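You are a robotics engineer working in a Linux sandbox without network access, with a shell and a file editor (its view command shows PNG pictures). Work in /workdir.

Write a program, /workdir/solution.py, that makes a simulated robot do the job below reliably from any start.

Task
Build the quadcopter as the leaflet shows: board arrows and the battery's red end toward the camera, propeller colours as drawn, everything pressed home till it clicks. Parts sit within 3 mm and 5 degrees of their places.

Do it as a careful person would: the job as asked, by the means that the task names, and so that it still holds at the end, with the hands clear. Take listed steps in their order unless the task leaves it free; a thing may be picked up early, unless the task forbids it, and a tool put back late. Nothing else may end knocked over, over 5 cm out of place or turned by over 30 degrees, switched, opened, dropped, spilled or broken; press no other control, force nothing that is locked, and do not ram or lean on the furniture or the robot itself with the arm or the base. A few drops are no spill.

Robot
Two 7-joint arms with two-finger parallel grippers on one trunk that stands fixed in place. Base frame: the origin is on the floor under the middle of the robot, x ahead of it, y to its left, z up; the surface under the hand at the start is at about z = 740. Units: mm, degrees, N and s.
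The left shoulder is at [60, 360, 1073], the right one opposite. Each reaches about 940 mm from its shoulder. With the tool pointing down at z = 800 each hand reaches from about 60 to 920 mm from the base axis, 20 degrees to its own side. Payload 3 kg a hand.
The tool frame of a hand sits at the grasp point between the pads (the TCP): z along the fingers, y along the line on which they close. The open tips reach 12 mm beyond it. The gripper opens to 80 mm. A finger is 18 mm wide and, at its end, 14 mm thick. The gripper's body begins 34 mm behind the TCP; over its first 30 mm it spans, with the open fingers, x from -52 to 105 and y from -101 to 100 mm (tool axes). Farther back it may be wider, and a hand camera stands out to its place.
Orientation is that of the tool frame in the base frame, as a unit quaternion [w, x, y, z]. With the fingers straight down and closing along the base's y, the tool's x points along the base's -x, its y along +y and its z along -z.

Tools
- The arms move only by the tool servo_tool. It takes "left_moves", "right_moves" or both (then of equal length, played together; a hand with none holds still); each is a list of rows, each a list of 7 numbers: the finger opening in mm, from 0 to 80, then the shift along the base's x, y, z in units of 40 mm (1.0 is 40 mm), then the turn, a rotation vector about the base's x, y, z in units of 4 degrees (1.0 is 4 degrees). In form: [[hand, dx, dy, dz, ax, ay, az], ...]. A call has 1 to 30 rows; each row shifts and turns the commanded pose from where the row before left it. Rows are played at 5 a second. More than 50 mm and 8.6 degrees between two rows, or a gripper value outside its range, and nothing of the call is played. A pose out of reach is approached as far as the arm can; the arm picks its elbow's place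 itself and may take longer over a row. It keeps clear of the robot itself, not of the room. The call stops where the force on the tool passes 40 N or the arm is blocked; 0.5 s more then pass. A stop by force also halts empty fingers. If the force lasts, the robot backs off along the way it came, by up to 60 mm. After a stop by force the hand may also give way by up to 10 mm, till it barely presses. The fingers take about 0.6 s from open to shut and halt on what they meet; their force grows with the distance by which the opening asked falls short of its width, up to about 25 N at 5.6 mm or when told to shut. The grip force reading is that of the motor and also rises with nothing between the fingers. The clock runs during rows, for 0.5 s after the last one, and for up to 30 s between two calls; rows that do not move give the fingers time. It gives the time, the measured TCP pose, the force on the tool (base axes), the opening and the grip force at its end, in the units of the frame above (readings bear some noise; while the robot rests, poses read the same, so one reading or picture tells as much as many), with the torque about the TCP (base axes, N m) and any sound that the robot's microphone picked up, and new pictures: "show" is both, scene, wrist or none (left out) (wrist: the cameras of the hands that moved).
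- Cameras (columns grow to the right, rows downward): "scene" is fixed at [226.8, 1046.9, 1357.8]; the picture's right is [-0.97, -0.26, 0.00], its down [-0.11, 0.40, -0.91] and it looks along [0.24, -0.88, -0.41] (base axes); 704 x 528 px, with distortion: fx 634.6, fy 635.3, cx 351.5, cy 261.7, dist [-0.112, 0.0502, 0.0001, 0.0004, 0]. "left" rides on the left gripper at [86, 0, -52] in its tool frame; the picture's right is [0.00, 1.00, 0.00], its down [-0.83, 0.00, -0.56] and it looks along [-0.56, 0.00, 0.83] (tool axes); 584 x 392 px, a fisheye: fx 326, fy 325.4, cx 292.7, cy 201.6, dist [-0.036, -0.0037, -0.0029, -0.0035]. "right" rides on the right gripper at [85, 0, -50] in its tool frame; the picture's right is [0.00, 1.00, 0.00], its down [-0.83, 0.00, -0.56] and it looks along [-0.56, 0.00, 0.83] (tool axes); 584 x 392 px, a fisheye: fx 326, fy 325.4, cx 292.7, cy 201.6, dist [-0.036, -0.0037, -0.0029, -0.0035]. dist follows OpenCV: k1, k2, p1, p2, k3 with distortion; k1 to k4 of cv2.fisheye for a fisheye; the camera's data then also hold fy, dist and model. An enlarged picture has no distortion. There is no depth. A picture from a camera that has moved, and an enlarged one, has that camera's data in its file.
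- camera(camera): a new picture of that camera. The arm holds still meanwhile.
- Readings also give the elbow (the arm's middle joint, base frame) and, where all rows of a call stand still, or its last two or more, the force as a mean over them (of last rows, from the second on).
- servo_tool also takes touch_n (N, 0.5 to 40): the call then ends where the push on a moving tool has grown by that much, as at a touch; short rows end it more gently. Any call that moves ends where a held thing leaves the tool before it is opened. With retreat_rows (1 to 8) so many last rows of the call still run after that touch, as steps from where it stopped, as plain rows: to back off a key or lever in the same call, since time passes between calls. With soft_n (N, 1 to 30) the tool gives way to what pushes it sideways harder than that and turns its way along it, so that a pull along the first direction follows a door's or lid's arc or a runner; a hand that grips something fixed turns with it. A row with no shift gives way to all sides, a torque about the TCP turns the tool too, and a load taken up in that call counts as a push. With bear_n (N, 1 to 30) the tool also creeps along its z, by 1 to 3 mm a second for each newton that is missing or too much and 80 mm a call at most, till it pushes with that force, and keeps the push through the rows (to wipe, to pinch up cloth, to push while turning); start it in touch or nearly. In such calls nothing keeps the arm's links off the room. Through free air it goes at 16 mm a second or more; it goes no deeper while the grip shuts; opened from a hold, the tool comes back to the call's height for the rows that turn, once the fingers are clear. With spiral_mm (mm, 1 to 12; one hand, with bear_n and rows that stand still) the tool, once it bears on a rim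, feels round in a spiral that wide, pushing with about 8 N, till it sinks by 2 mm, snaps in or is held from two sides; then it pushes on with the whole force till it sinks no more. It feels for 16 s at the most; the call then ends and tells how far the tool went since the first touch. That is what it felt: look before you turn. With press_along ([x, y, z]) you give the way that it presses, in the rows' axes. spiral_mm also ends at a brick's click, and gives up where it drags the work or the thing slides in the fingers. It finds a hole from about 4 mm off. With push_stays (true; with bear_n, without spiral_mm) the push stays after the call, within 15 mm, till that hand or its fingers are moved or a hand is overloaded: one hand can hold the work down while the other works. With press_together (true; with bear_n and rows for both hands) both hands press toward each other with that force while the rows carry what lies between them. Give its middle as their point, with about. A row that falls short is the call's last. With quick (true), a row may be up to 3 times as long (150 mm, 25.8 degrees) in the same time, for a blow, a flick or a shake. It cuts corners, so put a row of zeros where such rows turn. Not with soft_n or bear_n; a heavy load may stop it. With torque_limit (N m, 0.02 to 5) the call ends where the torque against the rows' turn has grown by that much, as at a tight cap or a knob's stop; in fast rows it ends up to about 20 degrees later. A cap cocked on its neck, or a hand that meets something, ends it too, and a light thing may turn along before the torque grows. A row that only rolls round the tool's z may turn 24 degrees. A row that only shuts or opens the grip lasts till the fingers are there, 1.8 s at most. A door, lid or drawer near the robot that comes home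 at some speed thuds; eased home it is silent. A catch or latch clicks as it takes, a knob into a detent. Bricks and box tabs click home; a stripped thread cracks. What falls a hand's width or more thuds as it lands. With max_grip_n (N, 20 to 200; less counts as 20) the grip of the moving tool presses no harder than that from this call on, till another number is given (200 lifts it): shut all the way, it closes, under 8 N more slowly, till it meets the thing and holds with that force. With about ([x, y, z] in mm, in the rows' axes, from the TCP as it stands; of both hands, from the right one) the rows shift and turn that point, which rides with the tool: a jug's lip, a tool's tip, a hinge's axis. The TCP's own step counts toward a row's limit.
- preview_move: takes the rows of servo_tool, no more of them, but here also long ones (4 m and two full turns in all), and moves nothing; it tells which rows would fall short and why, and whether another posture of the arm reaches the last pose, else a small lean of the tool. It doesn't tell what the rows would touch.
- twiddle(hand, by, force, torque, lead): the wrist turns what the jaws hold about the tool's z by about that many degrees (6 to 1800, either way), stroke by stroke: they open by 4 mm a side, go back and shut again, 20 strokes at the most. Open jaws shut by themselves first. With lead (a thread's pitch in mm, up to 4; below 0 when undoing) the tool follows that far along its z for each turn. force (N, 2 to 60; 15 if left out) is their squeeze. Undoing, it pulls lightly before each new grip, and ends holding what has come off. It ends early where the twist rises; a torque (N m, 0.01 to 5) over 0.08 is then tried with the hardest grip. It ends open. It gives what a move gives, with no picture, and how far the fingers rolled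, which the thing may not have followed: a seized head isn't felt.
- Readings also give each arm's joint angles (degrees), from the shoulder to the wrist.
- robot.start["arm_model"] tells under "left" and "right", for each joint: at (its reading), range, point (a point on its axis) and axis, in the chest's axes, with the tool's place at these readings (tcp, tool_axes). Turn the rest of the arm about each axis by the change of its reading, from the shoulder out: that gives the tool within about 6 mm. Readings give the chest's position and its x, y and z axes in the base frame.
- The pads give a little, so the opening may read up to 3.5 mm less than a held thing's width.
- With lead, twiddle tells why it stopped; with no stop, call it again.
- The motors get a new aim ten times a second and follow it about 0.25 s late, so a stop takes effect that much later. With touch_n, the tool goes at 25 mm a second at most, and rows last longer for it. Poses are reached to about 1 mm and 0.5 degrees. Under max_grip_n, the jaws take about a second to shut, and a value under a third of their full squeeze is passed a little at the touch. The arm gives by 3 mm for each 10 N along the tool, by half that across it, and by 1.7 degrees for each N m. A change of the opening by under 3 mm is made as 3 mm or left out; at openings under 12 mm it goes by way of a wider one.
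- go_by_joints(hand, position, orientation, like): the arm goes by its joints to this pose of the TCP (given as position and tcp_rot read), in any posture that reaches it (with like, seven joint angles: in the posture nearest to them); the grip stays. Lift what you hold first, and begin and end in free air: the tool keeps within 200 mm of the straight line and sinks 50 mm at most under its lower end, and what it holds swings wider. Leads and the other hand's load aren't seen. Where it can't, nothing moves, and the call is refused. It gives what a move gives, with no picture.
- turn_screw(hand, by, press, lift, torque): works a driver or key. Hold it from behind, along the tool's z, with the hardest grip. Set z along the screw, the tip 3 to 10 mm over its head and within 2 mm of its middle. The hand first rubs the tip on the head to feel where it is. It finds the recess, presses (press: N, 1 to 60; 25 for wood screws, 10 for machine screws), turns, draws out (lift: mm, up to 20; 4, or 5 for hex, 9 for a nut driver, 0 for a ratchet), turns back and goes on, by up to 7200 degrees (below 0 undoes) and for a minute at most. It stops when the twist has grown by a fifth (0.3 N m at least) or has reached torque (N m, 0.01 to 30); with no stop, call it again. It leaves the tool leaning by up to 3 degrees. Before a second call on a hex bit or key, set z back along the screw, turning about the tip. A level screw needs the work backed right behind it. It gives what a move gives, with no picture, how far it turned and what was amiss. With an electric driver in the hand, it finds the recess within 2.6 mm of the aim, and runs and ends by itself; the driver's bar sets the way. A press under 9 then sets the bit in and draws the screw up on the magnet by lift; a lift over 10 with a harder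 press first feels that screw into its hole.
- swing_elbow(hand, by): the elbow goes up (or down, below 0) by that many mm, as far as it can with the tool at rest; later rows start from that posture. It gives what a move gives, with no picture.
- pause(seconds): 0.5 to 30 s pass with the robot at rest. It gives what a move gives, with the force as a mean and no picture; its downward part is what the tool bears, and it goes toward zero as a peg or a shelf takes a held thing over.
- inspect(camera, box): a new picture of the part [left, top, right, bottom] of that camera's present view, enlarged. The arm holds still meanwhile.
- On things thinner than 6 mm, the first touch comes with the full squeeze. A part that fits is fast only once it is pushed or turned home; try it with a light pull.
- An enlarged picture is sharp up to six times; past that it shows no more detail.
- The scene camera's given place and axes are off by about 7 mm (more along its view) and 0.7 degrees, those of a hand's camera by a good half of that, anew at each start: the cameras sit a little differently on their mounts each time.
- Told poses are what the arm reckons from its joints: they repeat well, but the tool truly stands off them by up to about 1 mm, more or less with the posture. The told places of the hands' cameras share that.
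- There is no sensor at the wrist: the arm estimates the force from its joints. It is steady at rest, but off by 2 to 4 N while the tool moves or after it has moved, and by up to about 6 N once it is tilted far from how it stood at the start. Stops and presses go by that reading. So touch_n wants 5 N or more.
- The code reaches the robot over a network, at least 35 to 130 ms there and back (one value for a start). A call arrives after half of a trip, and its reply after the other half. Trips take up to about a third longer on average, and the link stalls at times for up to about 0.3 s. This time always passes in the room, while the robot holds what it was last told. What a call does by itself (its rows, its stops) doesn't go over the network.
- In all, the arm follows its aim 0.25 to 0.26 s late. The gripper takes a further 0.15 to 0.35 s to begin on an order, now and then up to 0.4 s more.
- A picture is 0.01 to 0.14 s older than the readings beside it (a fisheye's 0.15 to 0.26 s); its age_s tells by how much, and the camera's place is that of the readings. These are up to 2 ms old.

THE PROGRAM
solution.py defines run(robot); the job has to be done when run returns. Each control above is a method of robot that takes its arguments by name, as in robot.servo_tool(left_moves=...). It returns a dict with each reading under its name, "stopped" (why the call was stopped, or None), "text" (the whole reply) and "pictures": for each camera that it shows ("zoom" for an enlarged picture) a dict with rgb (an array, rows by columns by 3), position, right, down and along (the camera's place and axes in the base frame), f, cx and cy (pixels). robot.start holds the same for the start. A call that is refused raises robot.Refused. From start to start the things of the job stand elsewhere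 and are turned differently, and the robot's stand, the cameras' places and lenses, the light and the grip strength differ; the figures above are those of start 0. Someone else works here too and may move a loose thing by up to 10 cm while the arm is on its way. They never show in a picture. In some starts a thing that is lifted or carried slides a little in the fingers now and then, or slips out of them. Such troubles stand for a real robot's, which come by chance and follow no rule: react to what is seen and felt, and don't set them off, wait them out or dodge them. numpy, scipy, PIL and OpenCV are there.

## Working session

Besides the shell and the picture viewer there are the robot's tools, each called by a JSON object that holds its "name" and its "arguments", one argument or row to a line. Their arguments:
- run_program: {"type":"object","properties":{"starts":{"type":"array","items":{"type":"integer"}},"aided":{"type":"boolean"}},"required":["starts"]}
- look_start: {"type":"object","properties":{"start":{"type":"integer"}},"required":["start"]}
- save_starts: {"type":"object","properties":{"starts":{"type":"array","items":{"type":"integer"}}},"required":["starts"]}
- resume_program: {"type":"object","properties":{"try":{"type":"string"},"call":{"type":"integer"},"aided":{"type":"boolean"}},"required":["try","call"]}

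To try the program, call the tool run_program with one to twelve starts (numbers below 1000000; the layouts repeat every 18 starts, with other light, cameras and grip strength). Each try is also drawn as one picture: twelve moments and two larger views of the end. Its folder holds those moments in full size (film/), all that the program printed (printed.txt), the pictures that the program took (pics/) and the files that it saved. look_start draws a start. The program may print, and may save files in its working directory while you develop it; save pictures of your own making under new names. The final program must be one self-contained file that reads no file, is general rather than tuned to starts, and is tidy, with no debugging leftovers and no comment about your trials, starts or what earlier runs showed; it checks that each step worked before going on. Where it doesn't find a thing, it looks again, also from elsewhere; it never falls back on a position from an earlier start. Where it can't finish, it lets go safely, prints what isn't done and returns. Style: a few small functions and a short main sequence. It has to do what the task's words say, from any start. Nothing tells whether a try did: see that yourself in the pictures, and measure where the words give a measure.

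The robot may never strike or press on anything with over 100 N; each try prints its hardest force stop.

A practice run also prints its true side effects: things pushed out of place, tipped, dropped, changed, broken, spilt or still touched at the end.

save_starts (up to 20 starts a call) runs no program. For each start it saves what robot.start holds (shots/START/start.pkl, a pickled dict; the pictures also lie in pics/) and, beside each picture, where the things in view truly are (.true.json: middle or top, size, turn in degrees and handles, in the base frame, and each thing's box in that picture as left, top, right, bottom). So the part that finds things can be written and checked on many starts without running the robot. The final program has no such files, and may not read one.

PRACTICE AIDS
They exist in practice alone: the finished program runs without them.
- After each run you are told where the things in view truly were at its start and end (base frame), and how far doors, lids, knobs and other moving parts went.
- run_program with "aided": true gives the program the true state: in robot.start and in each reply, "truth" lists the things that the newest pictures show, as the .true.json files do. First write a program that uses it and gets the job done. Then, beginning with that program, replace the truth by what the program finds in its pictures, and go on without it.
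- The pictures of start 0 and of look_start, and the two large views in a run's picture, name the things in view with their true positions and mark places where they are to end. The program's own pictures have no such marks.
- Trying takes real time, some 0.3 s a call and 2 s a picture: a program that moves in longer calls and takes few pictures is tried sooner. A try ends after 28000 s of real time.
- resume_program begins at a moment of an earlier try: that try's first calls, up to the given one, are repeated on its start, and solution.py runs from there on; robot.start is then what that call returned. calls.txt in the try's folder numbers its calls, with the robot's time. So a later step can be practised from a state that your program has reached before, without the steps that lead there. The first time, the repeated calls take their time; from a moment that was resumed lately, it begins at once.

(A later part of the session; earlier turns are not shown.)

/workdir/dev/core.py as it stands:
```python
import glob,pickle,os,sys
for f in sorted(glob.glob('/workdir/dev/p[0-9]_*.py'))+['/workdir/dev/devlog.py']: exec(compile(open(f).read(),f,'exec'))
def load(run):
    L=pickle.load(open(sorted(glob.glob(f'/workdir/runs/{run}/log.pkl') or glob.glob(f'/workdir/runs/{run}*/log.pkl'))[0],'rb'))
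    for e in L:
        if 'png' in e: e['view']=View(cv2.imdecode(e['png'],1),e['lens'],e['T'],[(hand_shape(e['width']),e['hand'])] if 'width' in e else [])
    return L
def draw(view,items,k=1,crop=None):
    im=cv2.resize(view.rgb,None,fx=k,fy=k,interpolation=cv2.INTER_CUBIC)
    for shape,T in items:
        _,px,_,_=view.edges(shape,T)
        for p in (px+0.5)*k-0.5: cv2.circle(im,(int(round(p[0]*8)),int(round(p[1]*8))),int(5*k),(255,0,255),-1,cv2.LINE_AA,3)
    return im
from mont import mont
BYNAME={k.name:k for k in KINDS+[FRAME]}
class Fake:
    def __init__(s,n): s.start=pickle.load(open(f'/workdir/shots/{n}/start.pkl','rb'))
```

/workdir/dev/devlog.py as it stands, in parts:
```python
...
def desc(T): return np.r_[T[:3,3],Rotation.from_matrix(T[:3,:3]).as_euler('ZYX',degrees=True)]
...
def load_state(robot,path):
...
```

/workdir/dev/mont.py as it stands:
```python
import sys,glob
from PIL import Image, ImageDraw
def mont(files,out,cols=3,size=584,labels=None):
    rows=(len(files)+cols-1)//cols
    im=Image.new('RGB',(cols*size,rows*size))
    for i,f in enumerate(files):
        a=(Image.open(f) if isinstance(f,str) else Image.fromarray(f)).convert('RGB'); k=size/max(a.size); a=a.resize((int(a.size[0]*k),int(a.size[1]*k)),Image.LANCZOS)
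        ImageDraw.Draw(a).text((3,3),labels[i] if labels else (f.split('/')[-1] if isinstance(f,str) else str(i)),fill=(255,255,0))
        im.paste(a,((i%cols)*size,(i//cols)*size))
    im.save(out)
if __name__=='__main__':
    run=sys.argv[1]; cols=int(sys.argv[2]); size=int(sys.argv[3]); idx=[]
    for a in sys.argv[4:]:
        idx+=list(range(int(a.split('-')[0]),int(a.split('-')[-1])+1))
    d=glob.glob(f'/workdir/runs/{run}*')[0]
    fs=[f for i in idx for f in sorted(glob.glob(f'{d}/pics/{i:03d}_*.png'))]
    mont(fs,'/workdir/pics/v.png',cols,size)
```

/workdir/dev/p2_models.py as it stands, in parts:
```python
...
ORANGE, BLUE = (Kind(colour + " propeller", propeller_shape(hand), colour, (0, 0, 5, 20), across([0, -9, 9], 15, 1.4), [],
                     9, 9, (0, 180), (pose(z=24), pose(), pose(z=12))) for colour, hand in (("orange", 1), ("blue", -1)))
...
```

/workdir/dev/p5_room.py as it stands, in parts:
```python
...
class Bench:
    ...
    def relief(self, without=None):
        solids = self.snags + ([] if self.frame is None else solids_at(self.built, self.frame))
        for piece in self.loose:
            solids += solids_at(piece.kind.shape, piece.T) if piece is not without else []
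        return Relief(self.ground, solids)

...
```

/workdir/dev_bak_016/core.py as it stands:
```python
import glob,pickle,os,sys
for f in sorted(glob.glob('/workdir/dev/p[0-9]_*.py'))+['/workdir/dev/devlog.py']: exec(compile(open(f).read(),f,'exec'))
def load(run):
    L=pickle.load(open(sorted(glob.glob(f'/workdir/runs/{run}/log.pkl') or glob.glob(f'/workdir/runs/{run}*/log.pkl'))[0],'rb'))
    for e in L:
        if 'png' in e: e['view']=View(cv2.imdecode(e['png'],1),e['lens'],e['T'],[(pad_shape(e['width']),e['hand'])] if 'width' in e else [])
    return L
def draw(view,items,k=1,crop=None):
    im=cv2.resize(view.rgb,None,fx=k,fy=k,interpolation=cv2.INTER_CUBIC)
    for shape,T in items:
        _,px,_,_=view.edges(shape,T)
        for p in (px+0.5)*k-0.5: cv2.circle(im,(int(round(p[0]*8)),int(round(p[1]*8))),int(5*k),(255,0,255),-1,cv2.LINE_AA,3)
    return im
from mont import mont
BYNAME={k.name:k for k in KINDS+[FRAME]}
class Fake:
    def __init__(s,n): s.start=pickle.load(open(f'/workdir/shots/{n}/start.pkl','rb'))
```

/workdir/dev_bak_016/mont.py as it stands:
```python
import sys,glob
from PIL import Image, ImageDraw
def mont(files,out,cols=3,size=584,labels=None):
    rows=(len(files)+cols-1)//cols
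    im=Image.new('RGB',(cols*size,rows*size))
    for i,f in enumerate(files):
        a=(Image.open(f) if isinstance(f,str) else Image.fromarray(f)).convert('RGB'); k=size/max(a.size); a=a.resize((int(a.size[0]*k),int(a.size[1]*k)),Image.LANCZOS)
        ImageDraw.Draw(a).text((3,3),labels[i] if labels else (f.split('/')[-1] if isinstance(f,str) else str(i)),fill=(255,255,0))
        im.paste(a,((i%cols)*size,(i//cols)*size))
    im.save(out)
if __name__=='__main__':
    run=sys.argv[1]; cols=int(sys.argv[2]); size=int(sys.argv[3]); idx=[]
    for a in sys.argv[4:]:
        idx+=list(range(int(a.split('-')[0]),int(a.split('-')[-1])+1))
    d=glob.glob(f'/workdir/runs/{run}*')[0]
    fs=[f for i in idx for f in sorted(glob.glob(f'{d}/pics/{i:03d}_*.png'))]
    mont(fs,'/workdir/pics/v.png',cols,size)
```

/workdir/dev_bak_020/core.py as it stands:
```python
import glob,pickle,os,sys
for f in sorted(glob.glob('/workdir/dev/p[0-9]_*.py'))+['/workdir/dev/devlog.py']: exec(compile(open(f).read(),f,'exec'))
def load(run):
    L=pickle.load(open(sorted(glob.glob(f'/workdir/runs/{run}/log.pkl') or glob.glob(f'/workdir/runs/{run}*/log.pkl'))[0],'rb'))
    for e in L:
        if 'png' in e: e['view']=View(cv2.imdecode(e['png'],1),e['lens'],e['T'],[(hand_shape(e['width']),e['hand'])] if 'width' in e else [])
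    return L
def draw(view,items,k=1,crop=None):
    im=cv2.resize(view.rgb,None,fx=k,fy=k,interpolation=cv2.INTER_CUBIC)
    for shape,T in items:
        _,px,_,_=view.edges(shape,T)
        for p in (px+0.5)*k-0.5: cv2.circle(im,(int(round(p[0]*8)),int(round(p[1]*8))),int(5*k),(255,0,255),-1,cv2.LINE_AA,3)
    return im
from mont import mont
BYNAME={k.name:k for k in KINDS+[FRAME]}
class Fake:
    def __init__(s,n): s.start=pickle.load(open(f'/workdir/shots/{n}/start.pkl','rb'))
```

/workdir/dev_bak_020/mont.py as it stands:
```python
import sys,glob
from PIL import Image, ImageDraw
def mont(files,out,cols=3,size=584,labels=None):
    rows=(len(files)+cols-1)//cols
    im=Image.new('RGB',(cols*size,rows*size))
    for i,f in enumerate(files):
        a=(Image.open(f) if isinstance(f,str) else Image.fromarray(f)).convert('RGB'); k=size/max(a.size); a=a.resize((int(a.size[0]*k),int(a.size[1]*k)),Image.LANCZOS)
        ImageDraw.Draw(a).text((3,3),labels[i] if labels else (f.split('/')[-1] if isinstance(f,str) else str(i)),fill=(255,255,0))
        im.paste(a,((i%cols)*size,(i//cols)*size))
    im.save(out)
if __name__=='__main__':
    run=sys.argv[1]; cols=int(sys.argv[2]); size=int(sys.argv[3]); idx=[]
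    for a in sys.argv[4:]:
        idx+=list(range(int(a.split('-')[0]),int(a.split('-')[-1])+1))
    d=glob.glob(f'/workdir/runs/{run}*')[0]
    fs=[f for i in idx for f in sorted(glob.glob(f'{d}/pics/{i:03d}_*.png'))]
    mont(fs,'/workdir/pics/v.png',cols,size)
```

View /workdir/pics/v.png

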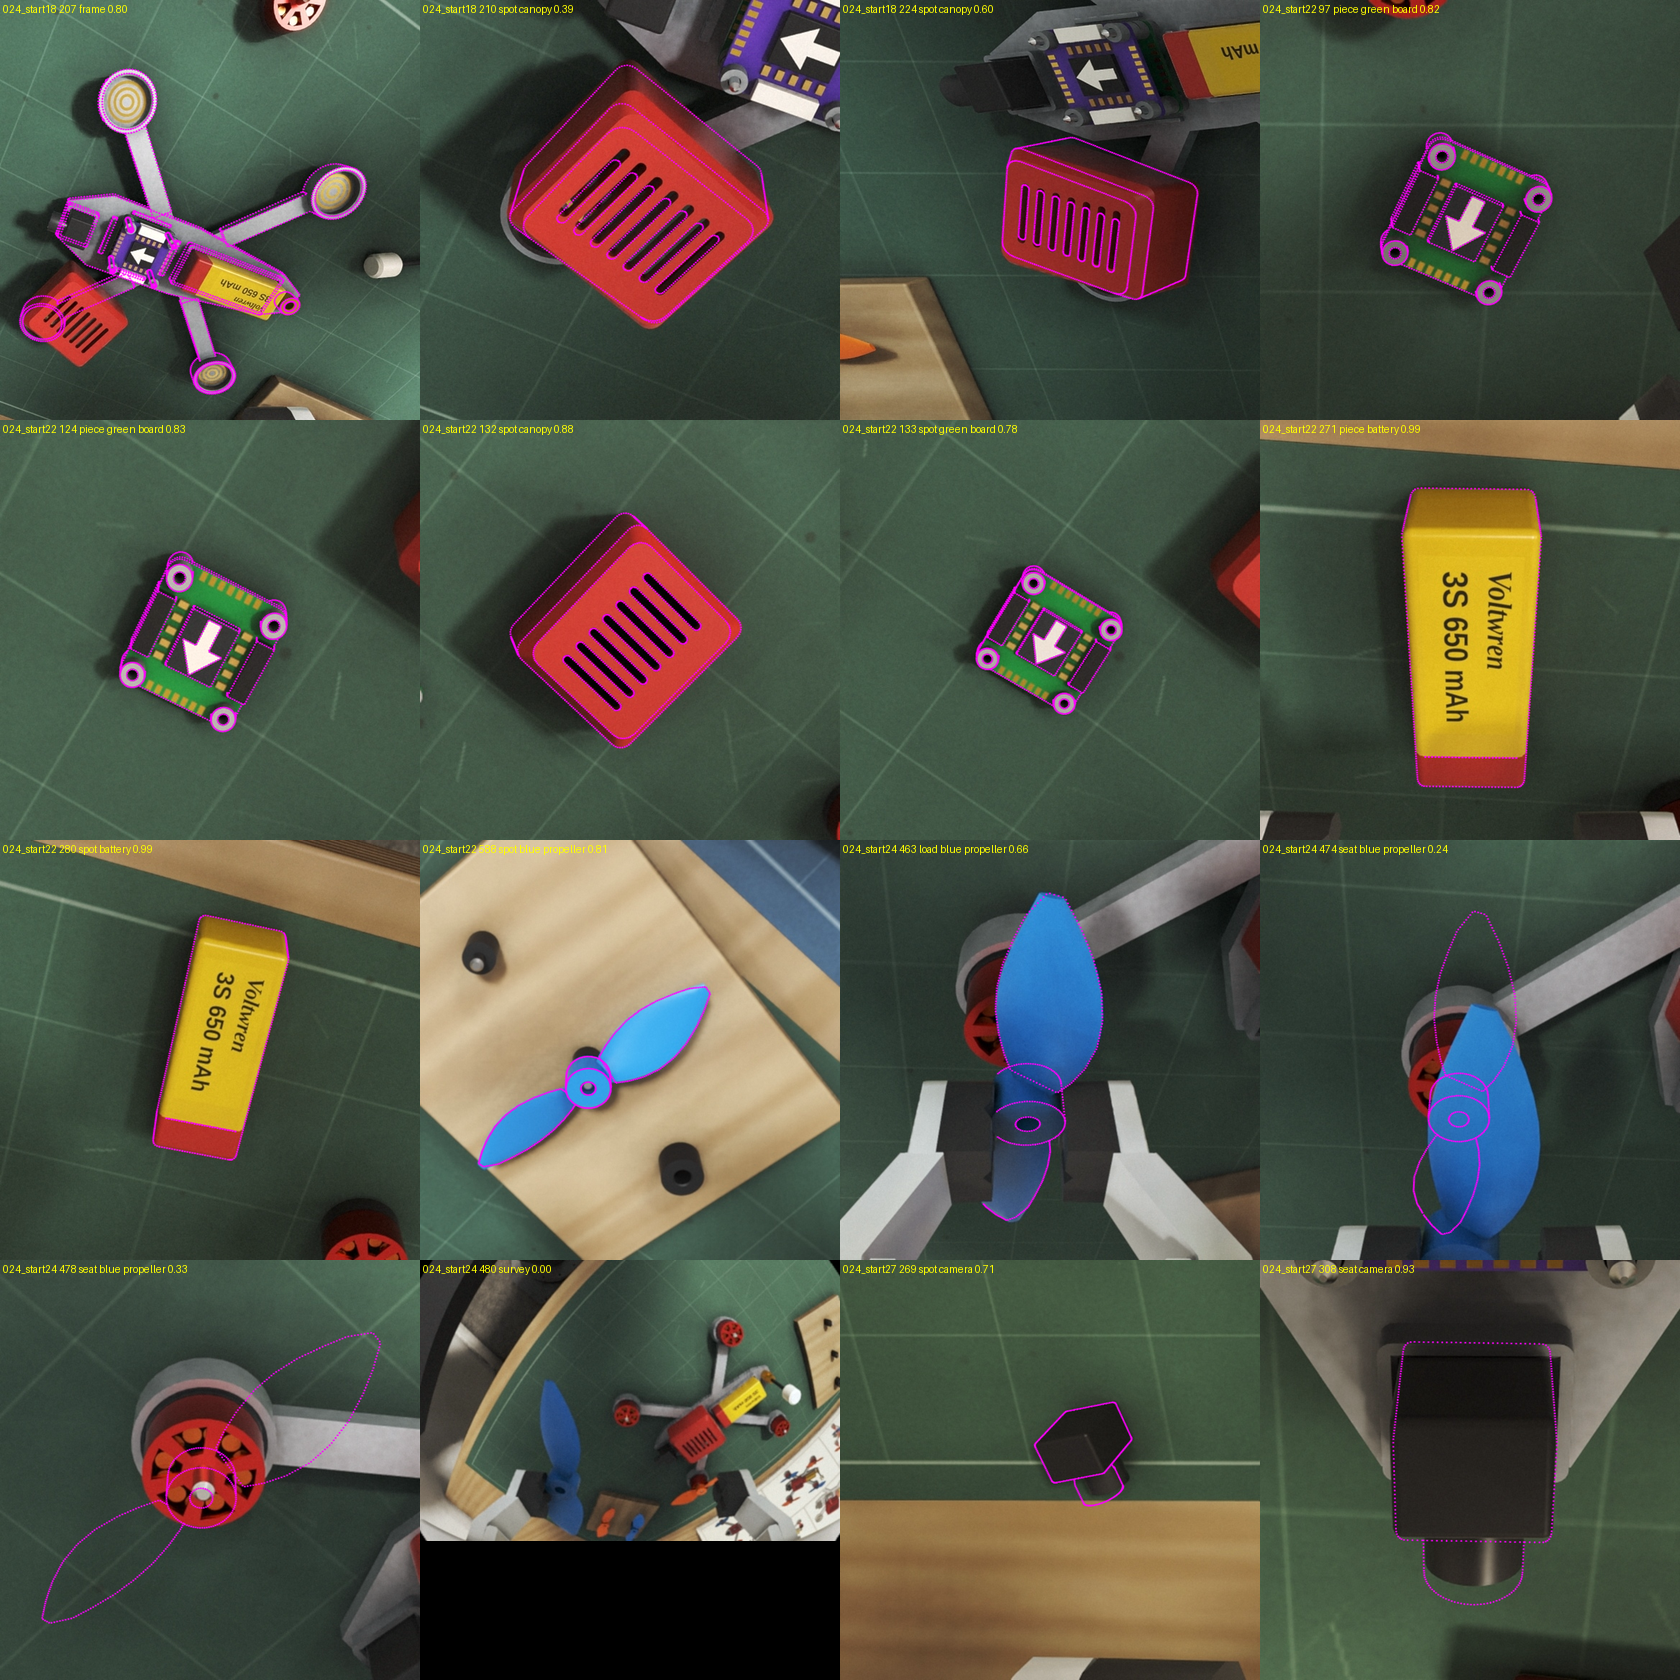

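```bash
cd /workdir/dev; T=../runs/024_start22/trace.txt; awk -F'[][ ]+' '($2>=94 && $2<=102)||($2>=121&&$2<=129)||($2>=268&&$2<=276)' $T | cut -c1-210; echo; awk -F'[][ ]+' '($2>=451 && $2<=476)' ../runs/024_start24/trace.txt | cut -c1-250; sed -n '95,103p;270,277p' ../runs/024_start22/calls.txt | cut -c1-200
```

```text
[ 94   128s]    spot purple board 0.92 [ 416.46 -225.47  739.89  -12.99   -0.05   -0.  ]
[ 94   128s] == green board 23 right [ 500.73 -328.67  756.83  -23.09   12.      0.  ] [630.4   93.24 772.97  90.48  11.99  -0.01]
[ 95   131s]     l {} d  miss [  34.  -643.1 -252.1] F [0.5 1.3 0.1] w 80.1 []
[ 96   133s]     r {} d  miss [-111.56  -74.94  311.27] F [ 0.3 -0.1  0.3] w 48.9 []
[ 97   133s]    piece green board 0.82 [-0.71  0.04  0.13 -0.1   0.01 -0.01]
[ 98   134s]     r {'touch_n': 9} d  miss [-114.28  -75.14  327.91] F [ 0.3 -0.3  0.4] w 48.9 []
[ 99   135s]     r {'touch_n': 9} d  miss [-114.28  -75.14  327.91] F [ 0.3 -0.2  0.3] w 48.9 []
[100   136s]     r {'touch_n': 9} d  miss [-114.28  -75.14  327.91] F [ 0.3 -0.3  0.3] w 48.9 []
[101   137s]     r {'touch_n': 9} d  miss [-118.64  -75.15  348.46] F [ 0.3 -0.2  0.3] w 48.9 []
[102   139s]     r {'touch_n': 9} d  miss [-120.1   -75.15  355.3 ] F [ 0.3 -0.3  0.2] w 48.9 []
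[102   139s] TROUBLE something is in the way of the fingers [ 500.1  -328.35]
[121   167s]     l {} d  miss [ 1.02 -3.15 -2.01] F [-0.7  0.2  0.5] w 46.2 []
[121   167s] == green board 16 right [ 560.   -150.    755.4     6.91    0.      0.  ] [630.4   92.62 771.35  90.48  -0.01  -0.03]
[122   172s]     l {} d  miss [-1.3 -0.4 -2. ] F [-0.6 -0.4  1.9] w 46.2 []
[123   175s]     r {} d  miss [-75.2  -42.86 372.5 ] F [-1.9 -0.5  0.4] w 48.9 []
[124   175s]    piece green board 0.83 [-1.97 -1.47  0.04 -1.51 -0.06 -0.03]
[125   182s]     r {'touch_n': 9} d  miss [-47.27 -29.99 242.49] F [-2.5  0.7 -0.7] w 48.9 []
[126   184s]     r {'touch_n': 9} d  miss [-47.28 -30.09 242.49] F [-2.2  0.3 -1. ] w 48.9 []
[127   184s]     r {'touch_n': 9} d  miss [-47.28 -30.09 242.49] F [-2.2  0.3 -0.9] w 48.9 []
[128   187s]     r {'touch_n': 9} d  miss [-47.28 -30.09 242.29] F [-1.2  0.   0.6] w 48.9 []
[129   188s]     r {'touch_n': 9} d  miss [-47.28 -30.09 242.79] F [-0.6  0.1 -0.3] w 48.9 []
[129   188s] TROUBLE something is in the way of the fingers [ 558.21 -151.69]
[268   414s]    seat camera 0.95 [-0.02 -0.3  -0.13  1.13 -0.89 -0.39]
[268   414s] result camera clicked True 0.4 0
[268   414s] == battery 5 right [361.46  85.63 759.92   3.61   0.     0.  ] [635.34  26.58 775.55  90.69  -0.02   0.07]
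[270   425s]     r {} d  miss [-1.35 -1.35  8.28] F [-1.2 -0.5 -0.6] w 37.2 []
[271   425s]    piece battery 0.99 [-0.74 -0.11  0.12 -0.22 -0.05  0.11]
[272   427s]     r {'touch_n': 9} d  miss [-1.15 -0.66  5.67] F [-0.2  1.3 -0.1] w 37.2 []
[273   428s]     r {'touch_n': 9} d  miss [-1.15 -0.76  5.67] F [-0.1  1.3 -0.2] w 37.2 []
[274   429s]     r {'touch_n': 9} d  miss [-1.15 -0.76  5.57] F [-0.1  1.2  0. ] w 37.2 []
[275   431s]     r {'touch_n': 9} d  miss [-0.61 -0.09  5.57] F [ 0.1 -0.6  0.4] w 37.2 []
[276   433s]     r {'touch_n': 9} d  miss [-0.23 -0.32  5.87] F [-0.5 -0.1  1.1] w 37.2 []
[276   433s] TROUBLE something is in the way of the fingers [360.71  85.44]

[451   796s]    seat orange propeller 0.86 [ 0.84  0.11  0.48 -0.07  0.04 -0.47]
[451   796s] result orange propeller clicked True 1.0 0
[451   796s] == blue propeller 14 left [625.97 228.99 777.4  -95.15   0.     0.  ] [462.4  -59.79 790.34 -85.34  -0.     0.06]
[453   802s]    piece blue propeller 0.82 [ 0.55  0.16  0.15 -0.38  0.01  0.02]
[458   810s]    took 13.9 15.0
[460   815s]    load blue propeller 0.7 [ 1.31  1.33  0.24  0.84 -1.31  1.41]
[461   815s]    frame 0.74 [ 0.67 -0.25 -0.28  0.03 -0.    0.06]
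[463   820s]    load blue propeller 0.66 [-0.08 -0.04 -0.06 -0.02  0.04 -0.16]
[464   820s]    frame 0.79 [ 0.14  0.04  0.16  0.03  0.11 -0.08]
[468   830s]     l {'touch_n': 6} d [-0.43  0.07  8.39] miss [ 0.1  -0.23  9.39] F [1.9 2.5 3.1] w 13.9 ["stopped in row 5 (left hand): the force on the tool changed by as much as was asked; the commanded pose now lies on the row's line, as far along
[469   833s]     l {'bear_n': 7, 'spiral_mm': 3} d [-0.83  1.27  1.09] miss [-1.42 -0.49 -7.26] F [1.8 2.8 2.7] w 13.9 ['the left tool went since the first touch: [-0.2, 1.1, -6.9]', 'stopped in row 3 (left hand): it sank and bears again, or is held 
[470   833s]    frame 0.82 [-0.14  0.   -0.18  0.26  0.02 -0.13]
[471   836s]     l {} d [-0.93  1.07  1.19] miss [ 0.19 -0.11  0.1 ] F [0.9 2.8 2. ] w 22.9 []
[472   837s]     l {} d [-0.53  0.67 45.79] miss [ 0.61  0.25 -0.31] F [0.3 3.3 1.6] w 22.9 []
[473   837s]    frame 0.74 [ 2.24 -2.33  0.31 -0.95 -0.09  0.23]
[474   837s]    seat blue propeller 0.24 [-0.11  0.17  3.16 -0.34 -0.   -0.02]
[474   837s] TROUBLE the blue propeller is not in its seat [463.84 -62.04]
95 131.0 s servo_tool
96 132.6 s servo_tool
97 132.8 s inspect
98 133.8 s servo_tool
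99 134.9 s servo_tool
100 136.1 s servo_tool
101 136.9 s servo_tool
102 138.6 s servo_tool
103 139.8 s servo_tool
270 424.8 s servo_tool
271 425.0 s inspect
272 426.8 s servo_tool
273 427.8 s servo_tool
274 428.9 s servo_tool
275 431.0 s servo_tool
276 432.6 s servo_tool
277 434.4 s servo_tool
```

```bash
cd /workdir/dev; T=../runs/024_start22/trace.txt; awk -F'[][ ]+' '($2>=20 && $2<=96)||($2>=103&&$2<=123)' $T | grep -v "spot\|calib" | cut -c1-200; python3 - <<'E'
from core import *
for e in load('024_start22'):
    if e['tag'] in('survey',) or e['tag'].startswith('piece'):
        if 60<e['n']<135 or 268<e['n']<282: print(e['n'],e['tag'],e['side'],desc(e['hand']))
b=load_state(None,'/workdir/runs/024_start22/state_583.pkl')
print([a.room for a in b.arms])
g=b.ground-740
im=cv2.applyColorMap(np.uint8(np.sqrt(g/320)*255),cv2.COLORMAP_JET)
r=b.relief().heights[1]-740
im=cv2.applyColorMap(np.uint8(np.sqrt(r/320)*255),cv2.COLORMAP_JET)
cv2.imwrite('/workdir/pics/v.png',cv2.resize(im[::-1,::-1],None,fx=.5,fy=.5))
E
```

```text
[ 85   112s] == green board 16 left [ 482.86 -268.78  755.41  168.35    0.      0.  ] [630.41  92.62 771.35 -89.52   0.    -0.04]
[ 88   123s]    piece green board 0.0 
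[ 88   123s] TROUBLE the green board has moved [ 482.86 -268.78]
[ 90   128s]     l {} d  miss [ 43.79  -0.41 -62.52] F [0.5 1.2 0.1] w 80.1 []
[ 94   128s] == green board 23 right [ 500.73 -328.67  756.83  -23.09   12.      0.  ] [630.4   93.24 772.97  90.48  11.99  -0.01]
[ 95   131s]     l {} d  miss [  34.  -643.1 -252.1] F [0.5 1.3 0.1] w 80.1 []
[ 96   133s]     r {} d  miss [-111.56  -74.94  311.27] F [ 0.3 -0.1  0.3] w 48.9 []
[103   140s]     l {} d  miss [ 34.86 -44.71 -53.82] F [0.5 1.3 0.1] w 80.1 []
[107   140s] == relay green board 100 left [ 500.4  -327.82  754.54 -113.09  -12.      0.  ] [ 560.   -150.    740.01    6.91    0.01    0.03]
[108   145s]     l {} d  miss [ 25.92 -23.04 -30.3 ] F [-0.2 -1.   0.9] w 48.9 []
[109   145s]    piece green board 0.91 [ 0.24 -0.21  0.09  0.   -0.04 -0.02]
[110   147s]     l {} d  miss [ 16.92 -14.77 -19.16] F [ 0.2 -0.6  0.6] w 48.9 []
[111   148s]     l {} d  miss [ 10.87  -9.89 -13.07] F [-1.8 -1.   2.4] w 48.9 []
[112   149s]     l {} d  miss [ 7.19 -6.11 -8.  ] F [ 0.2 -1.   1.9] w 48.9 []
[113   151s]     l {'touch_n': 9} d  miss [ 4.37 -4.53 -5.97] F [ 1.3 -1.1  2. ] w 48.9 []
[114   153s]     l {'touch_n': 9} d  miss [ 4.79 -3.74 -1.87] F [ 0.1 -0.6  7.8] w 49.2 []
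[115   155s]     l {} d  miss [ 5.17 -4.12 -1.95] F [-0.6 -0.6  8.8] w 37.2 []
[116   156s]     l {} d  miss [ 4.67 -4.32 -5.73] F [0.  1.1 1.3] w 37.2 []
[116   156s]    took 37.2 38.0
[117   160s]     l {} d  miss [ 0.45 -4.47 -2.68] F [-0.3 -0.7  1.7] w 37.2 []
[118   160s]    load green board 0.78 [-4.29  1.23 -0.64 -3.46  0.01 -0.12]
[119   163s]     l {'touch_n': 6} d  miss [ 2.01 -2.57  1.15] F [ 1.  -2.3  5.5] w 37.2 []
[120   165s]     l {} d  miss [ 1.83 -2.44  1.19] F [ 0.1 -2.2  1. ] w 46.2 []
[121   167s]     l {} d  miss [ 1.02 -3.15 -2.01] F [-0.7  0.2  0.5] w 46.2 []
[121   167s] == green board 16 right [ 560.   -150.    755.4     6.91    0.      0.  ] [630.4   92.62 771.35  90.48  -0.01  -0.03]
[122   172s]     l {} d  miss [-1.3 -0.4 -2. ] F [-0.6 -0.4  1.9] w 46.2 []
[123   175s]     r {} d  miss [-75.2  -42.86 372.5 ] F [-1.9 -0.5  0.4] w 48.9 []
61 survey left [ 671.44  275.12 1085.25   -0.09   12.12    0.03]
75 survey right [ 671.19  -54.69 1084.05    0.04   11.88   -0.05]
80 survey right [ 500.7   -54.8  1084.36   -0.02   24.93    0.36]
83 survey right [ 500.42 -304.88 1084.31    0.08   24.99    0.27]
85 survey right [ 671.14 -304.61 1084.98    0.04   12.09    0.04]
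88 piece green board left [ 483.09 -270.    801.1   168.38    0.2     0.05]
91 survey left [ 465.04 -264.02  878.48 -129.03    2.71   -0.02]
97 piece green board right [ 430.77 -379.88 1129.22    0.13    0.14   -0.31]
104 survey left [ 465.   -264.08  878.37 -129.07    2.72   -0.03]
109 piece green board left [ 468.37 -348.7   775.75 -133.69   -6.41    2.93]
124 piece green board right [ 490.2  -201.54 1172.8    30.49  -10.89   -4.88]
131 survey right [ 503.48 -188.62 1194.41   38.16   11.82    2.62]
271 piece battery right [360.02  84.27 813.31   4.12  -0.32  -0.2 ]
279 survey right [307.98  71.08 948.85  16.05   7.77  -0.05]
[np.int64(560), np.float64(507.5)]
```

View /workdir/pics/v.png

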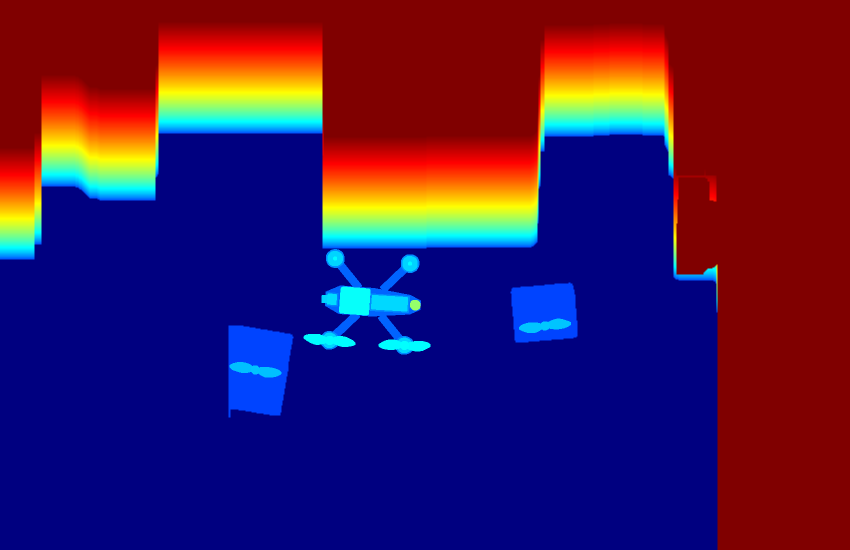

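```bash
cd /workdir/dev; python3 - <<'E'
from core import *
L={(e['n']):e for e in load('024_start24')}
ims=[];lab=[]
for n in (460,463,470,474): ims.append(L[n]['view'].rgb); lab.append(str(n))
ims.append(cv2.resize(L[480]['view'].rgb[170:392,30:252],None,fx=3,fy=3,interpolation=cv2.INTER_CUBIC)); lab.append('480')
ims.append(cv2.resize(L[483]['view'].rgb[170:392,30:252],None,fx=3,fy=3,interpolation=cv2.INTER_CUBIC)); lab.append('483')
P=[e for e in L.values() if e['tag']=='spot blue propeller' and e['n']>486 and np.hypot(e['spot'][0]-396,e['spot'][1]+34)<50]
print([(e['n'],round(e['support'],2)) for e in P])
for e in P[:2]: ims.append(draw(e['view'],[(BLUE.shape,e['fit'])] if e['fit'] is not None else [])); lab.append(str(e['n']))
mont(ims,'/workdir/pics/v.png',4,480,lab)
E
grep -h -A1 "took 1[0-9]\.[0-9] 15" ../runs/02[034]*/trace.txt | grep -o "took [0-9.]*\|load.*" | paste - - | cut -c1-100
```

```text
[(489, np.float64(0.36)), (492, np.float64(0.4)), (496, np.float64(0.43)), (502, np.float64(0.38)), (510, np.float64(0.42)), (513, np.float64(0.44)), (524, np.float64(0.4)), (528, np.float64(0.39)), (531, np.float64(0.42)), (534, np.float64(0.44)), (538, np.float64(0.38)), (541, np.float64(0.39)), (544, np.float64(0.48)), (547, np.float64(0.45)), (614, np.float64(0.39)), (622, np.float64(0.39)), (626, np.float64(0.42)), (631, np.float64(0.43)), (638, np.float64(0.38)), (641, np.float64(0.43)), (648, np.float64(0.42)), (653, np.float64(0.38)), (657, np.float64(0.42)), (661, np.float64(0.42)), (667, np.float64(0.38)), (670, np.float64(0.39)), (673, np.float64(0.47)), (680, np.float64(0.51)), (689, np.float64(0.39)), (692, np.float64(0.44)), (697, np.float64(0.43)), (704, np.float64(0.39)), (707, np.float64(0.42)), (714, np.float64(0.44)), (718, np.float64(0.41)), (722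, np.float64(0.44)), (726, np.float64(0.42)), (732, np.float64(0.38)), (735, np.float64(0.36)), (738, np.float64(0.46)), (745, np.float64(0.52)), (754, np.float64(0.39)), (758, np.float64(0.43)), (763, np.float64(0.44)), (770, np.float64(0.37)), (773, np.float64(0.42)), (780, np.float64(0.4)), (786, np.float64(0.4)), (789, np.float64(0.41)), (793, np.float64(0.43)), (799, np.float64(0.39)), (802, np.float64(0.4)), (805, np.float64(0.46)), (812, np.float64(0.51)), (820, np.float64(0.37)), (824, np.float64(0.42)), (829, np.float64(0.45)), (835, np.float64(0.38)), (838, np.float64(0.43)), (845, np.float64(0.4)), (852, np.float64(0.44)), (856, np.float64(0.43)), (862, np.float64(0.38)), (865, np.float64(0.37)), (868, np.float64(0.48)), (875, np.float64(0.5)), (883, np.float64(0.38)), (887, np.float64(0.42)), (892, np.float64(0.41)), (899, np.float64(0.37)), (902, np.float64(0.43)), (909, np.float64(0.4)), (914, np.float64(0.38)), (918, np.float64(0.42)), (922, np.float64(0.43)), (928, np.float64(0.39)), (931, np.float64(0.39)), (934, np.float64(0.46)), (948, np.float64(0.4)), (952, np.float64(0.43)), (957, np.float64(0.43)), (964, np.float64(0.39)), (968, np.float64(0.44)), (975, np.float64(0.4)), (980, np.float64(0.38)), (984, np.float64(0.42)), (988, np.float64(0.44)), (993, np.float64(0.38)), (996, np.float64(0.38)), (999, np.float64(0.46)), (1014, np.float64(0.38)), (1017, np.float64(0.43)), (1022, np.float64(0.43)), (1029, np.float64(0.39)), (1032, np.float64(0.43)), (1039, np.float64(0.41)), (1044, np.float64(0.39)), (1048, np.float64(0.43)), (1052, np.float64(0.41)), (1057, np.float64(0.41)), (1060, np.float64(0.39)), (1063, np.float64(0.49))]
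took 14.1	load blue propeller 0.79 [ 0.12  0.52  0.18  0.11 -0.06 -0.31]
took 13.5	load orange propeller 0.82 [ 0.05 -0.64 -0.11 -0.    0.09  0.37]
took 13.7	load orange propeller 0.85 [-0.38  0.01  0.64 -1.66 -0.36 -0.37]
took 13.9	load blue propeller 0.4 [-4.33  0.11 -1.63 -0.39  0.54 -0.58]
took 13.7	load blue propeller 0.81 [ 0.48 -0.25  0.26  1.14 -0.11  0.31]
took 14.1	load blue propeller 0.74 [ 0.42  0.79  0.23 -0.24  0.    0.49]
took 14.1	load orange propeller 0.77 [ 0.16  1.02  0.42 -0.08  0.16 -0.74]
took 13.7	load blue propeller 0.7 [ 1.24  0.89  0.68 -0.02 -0.07  0.39]
took 14.1	load orange propeller 0.77 [ 1.17  0.85  0.39  0.26  0.17 -0.89]
took 13.8	load blue propeller 0.77 [ 0.39 -0.15  0.65  0.32 -0.17 -0.49]
took 14.0	load orange propeller 0.78 [ 0.25 -0.74  0.59  0.07 -0.01  0.42]
took 13.8	load blue propeller 0.75 [-0.52  0.37  0.28 -0.13  0.06 -0.29]
took 13.8	load orange propeller 0.79 [ 0.49 -0.84  0.44 -1.57  0.22  0.19]
took 14.0	load blue propeller 0.77 [-0.28  0.15  0.15 -0.06 -0.25 -0.37]
took 14.0	load orange propeller 0.77 [-0.66  1.01  0.08  0.11 -0.05 -0.67]
took 14.0	load orange propeller 0.74 [ 0.57 -1.24 -0.18 -0.17 -0.19 -0.25]
took 14.0	load blue propeller 0.75 [ 0.78 -0.44 -0.02  1.77  0.43  0.03]
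took 14.1	load orange propeller 0.78 [ 0.37 -0.02 -0.1  -0.09 -0.09  0.34]
took 13.8	load blue propeller 0.81 [-0.14 -0.39  0.25 -0.11 -0.09  0.28]
took 13.8	load blue propeller 0.84 [-0.08  0.36  0.03  0.44 -0.14 -0.35]
took 13.8	load orange propeller 0.81 [-0.55  0.38  0.06  0.14 -0.1   0.19]
took 13.8	load orange propeller 0.77 [ 1.11  0.2   0.07  0.25 -0.11 -0.28]
took 13.8	load blue propeller 0.68 [ 1.11  0.67  0.3   2.2  -0.05  0.43]
took 13.9	load orange propeller 0.76 [ 0.56  0.75 -0.07  0.42  0.05 -0.77]
took 13.9	load blue propeller 0.7 [ 1.31  1.33  0.24  0.84 -1.31  1.41]
took 13.9	load blue propeller 0.82 [-0.01 -0.77  0.19  0.56 -0.11  0.84]
took 13.6	load orange propeller 0.79 [-0.17 -0.05  0.    0.44 -0.11  0.18]
```

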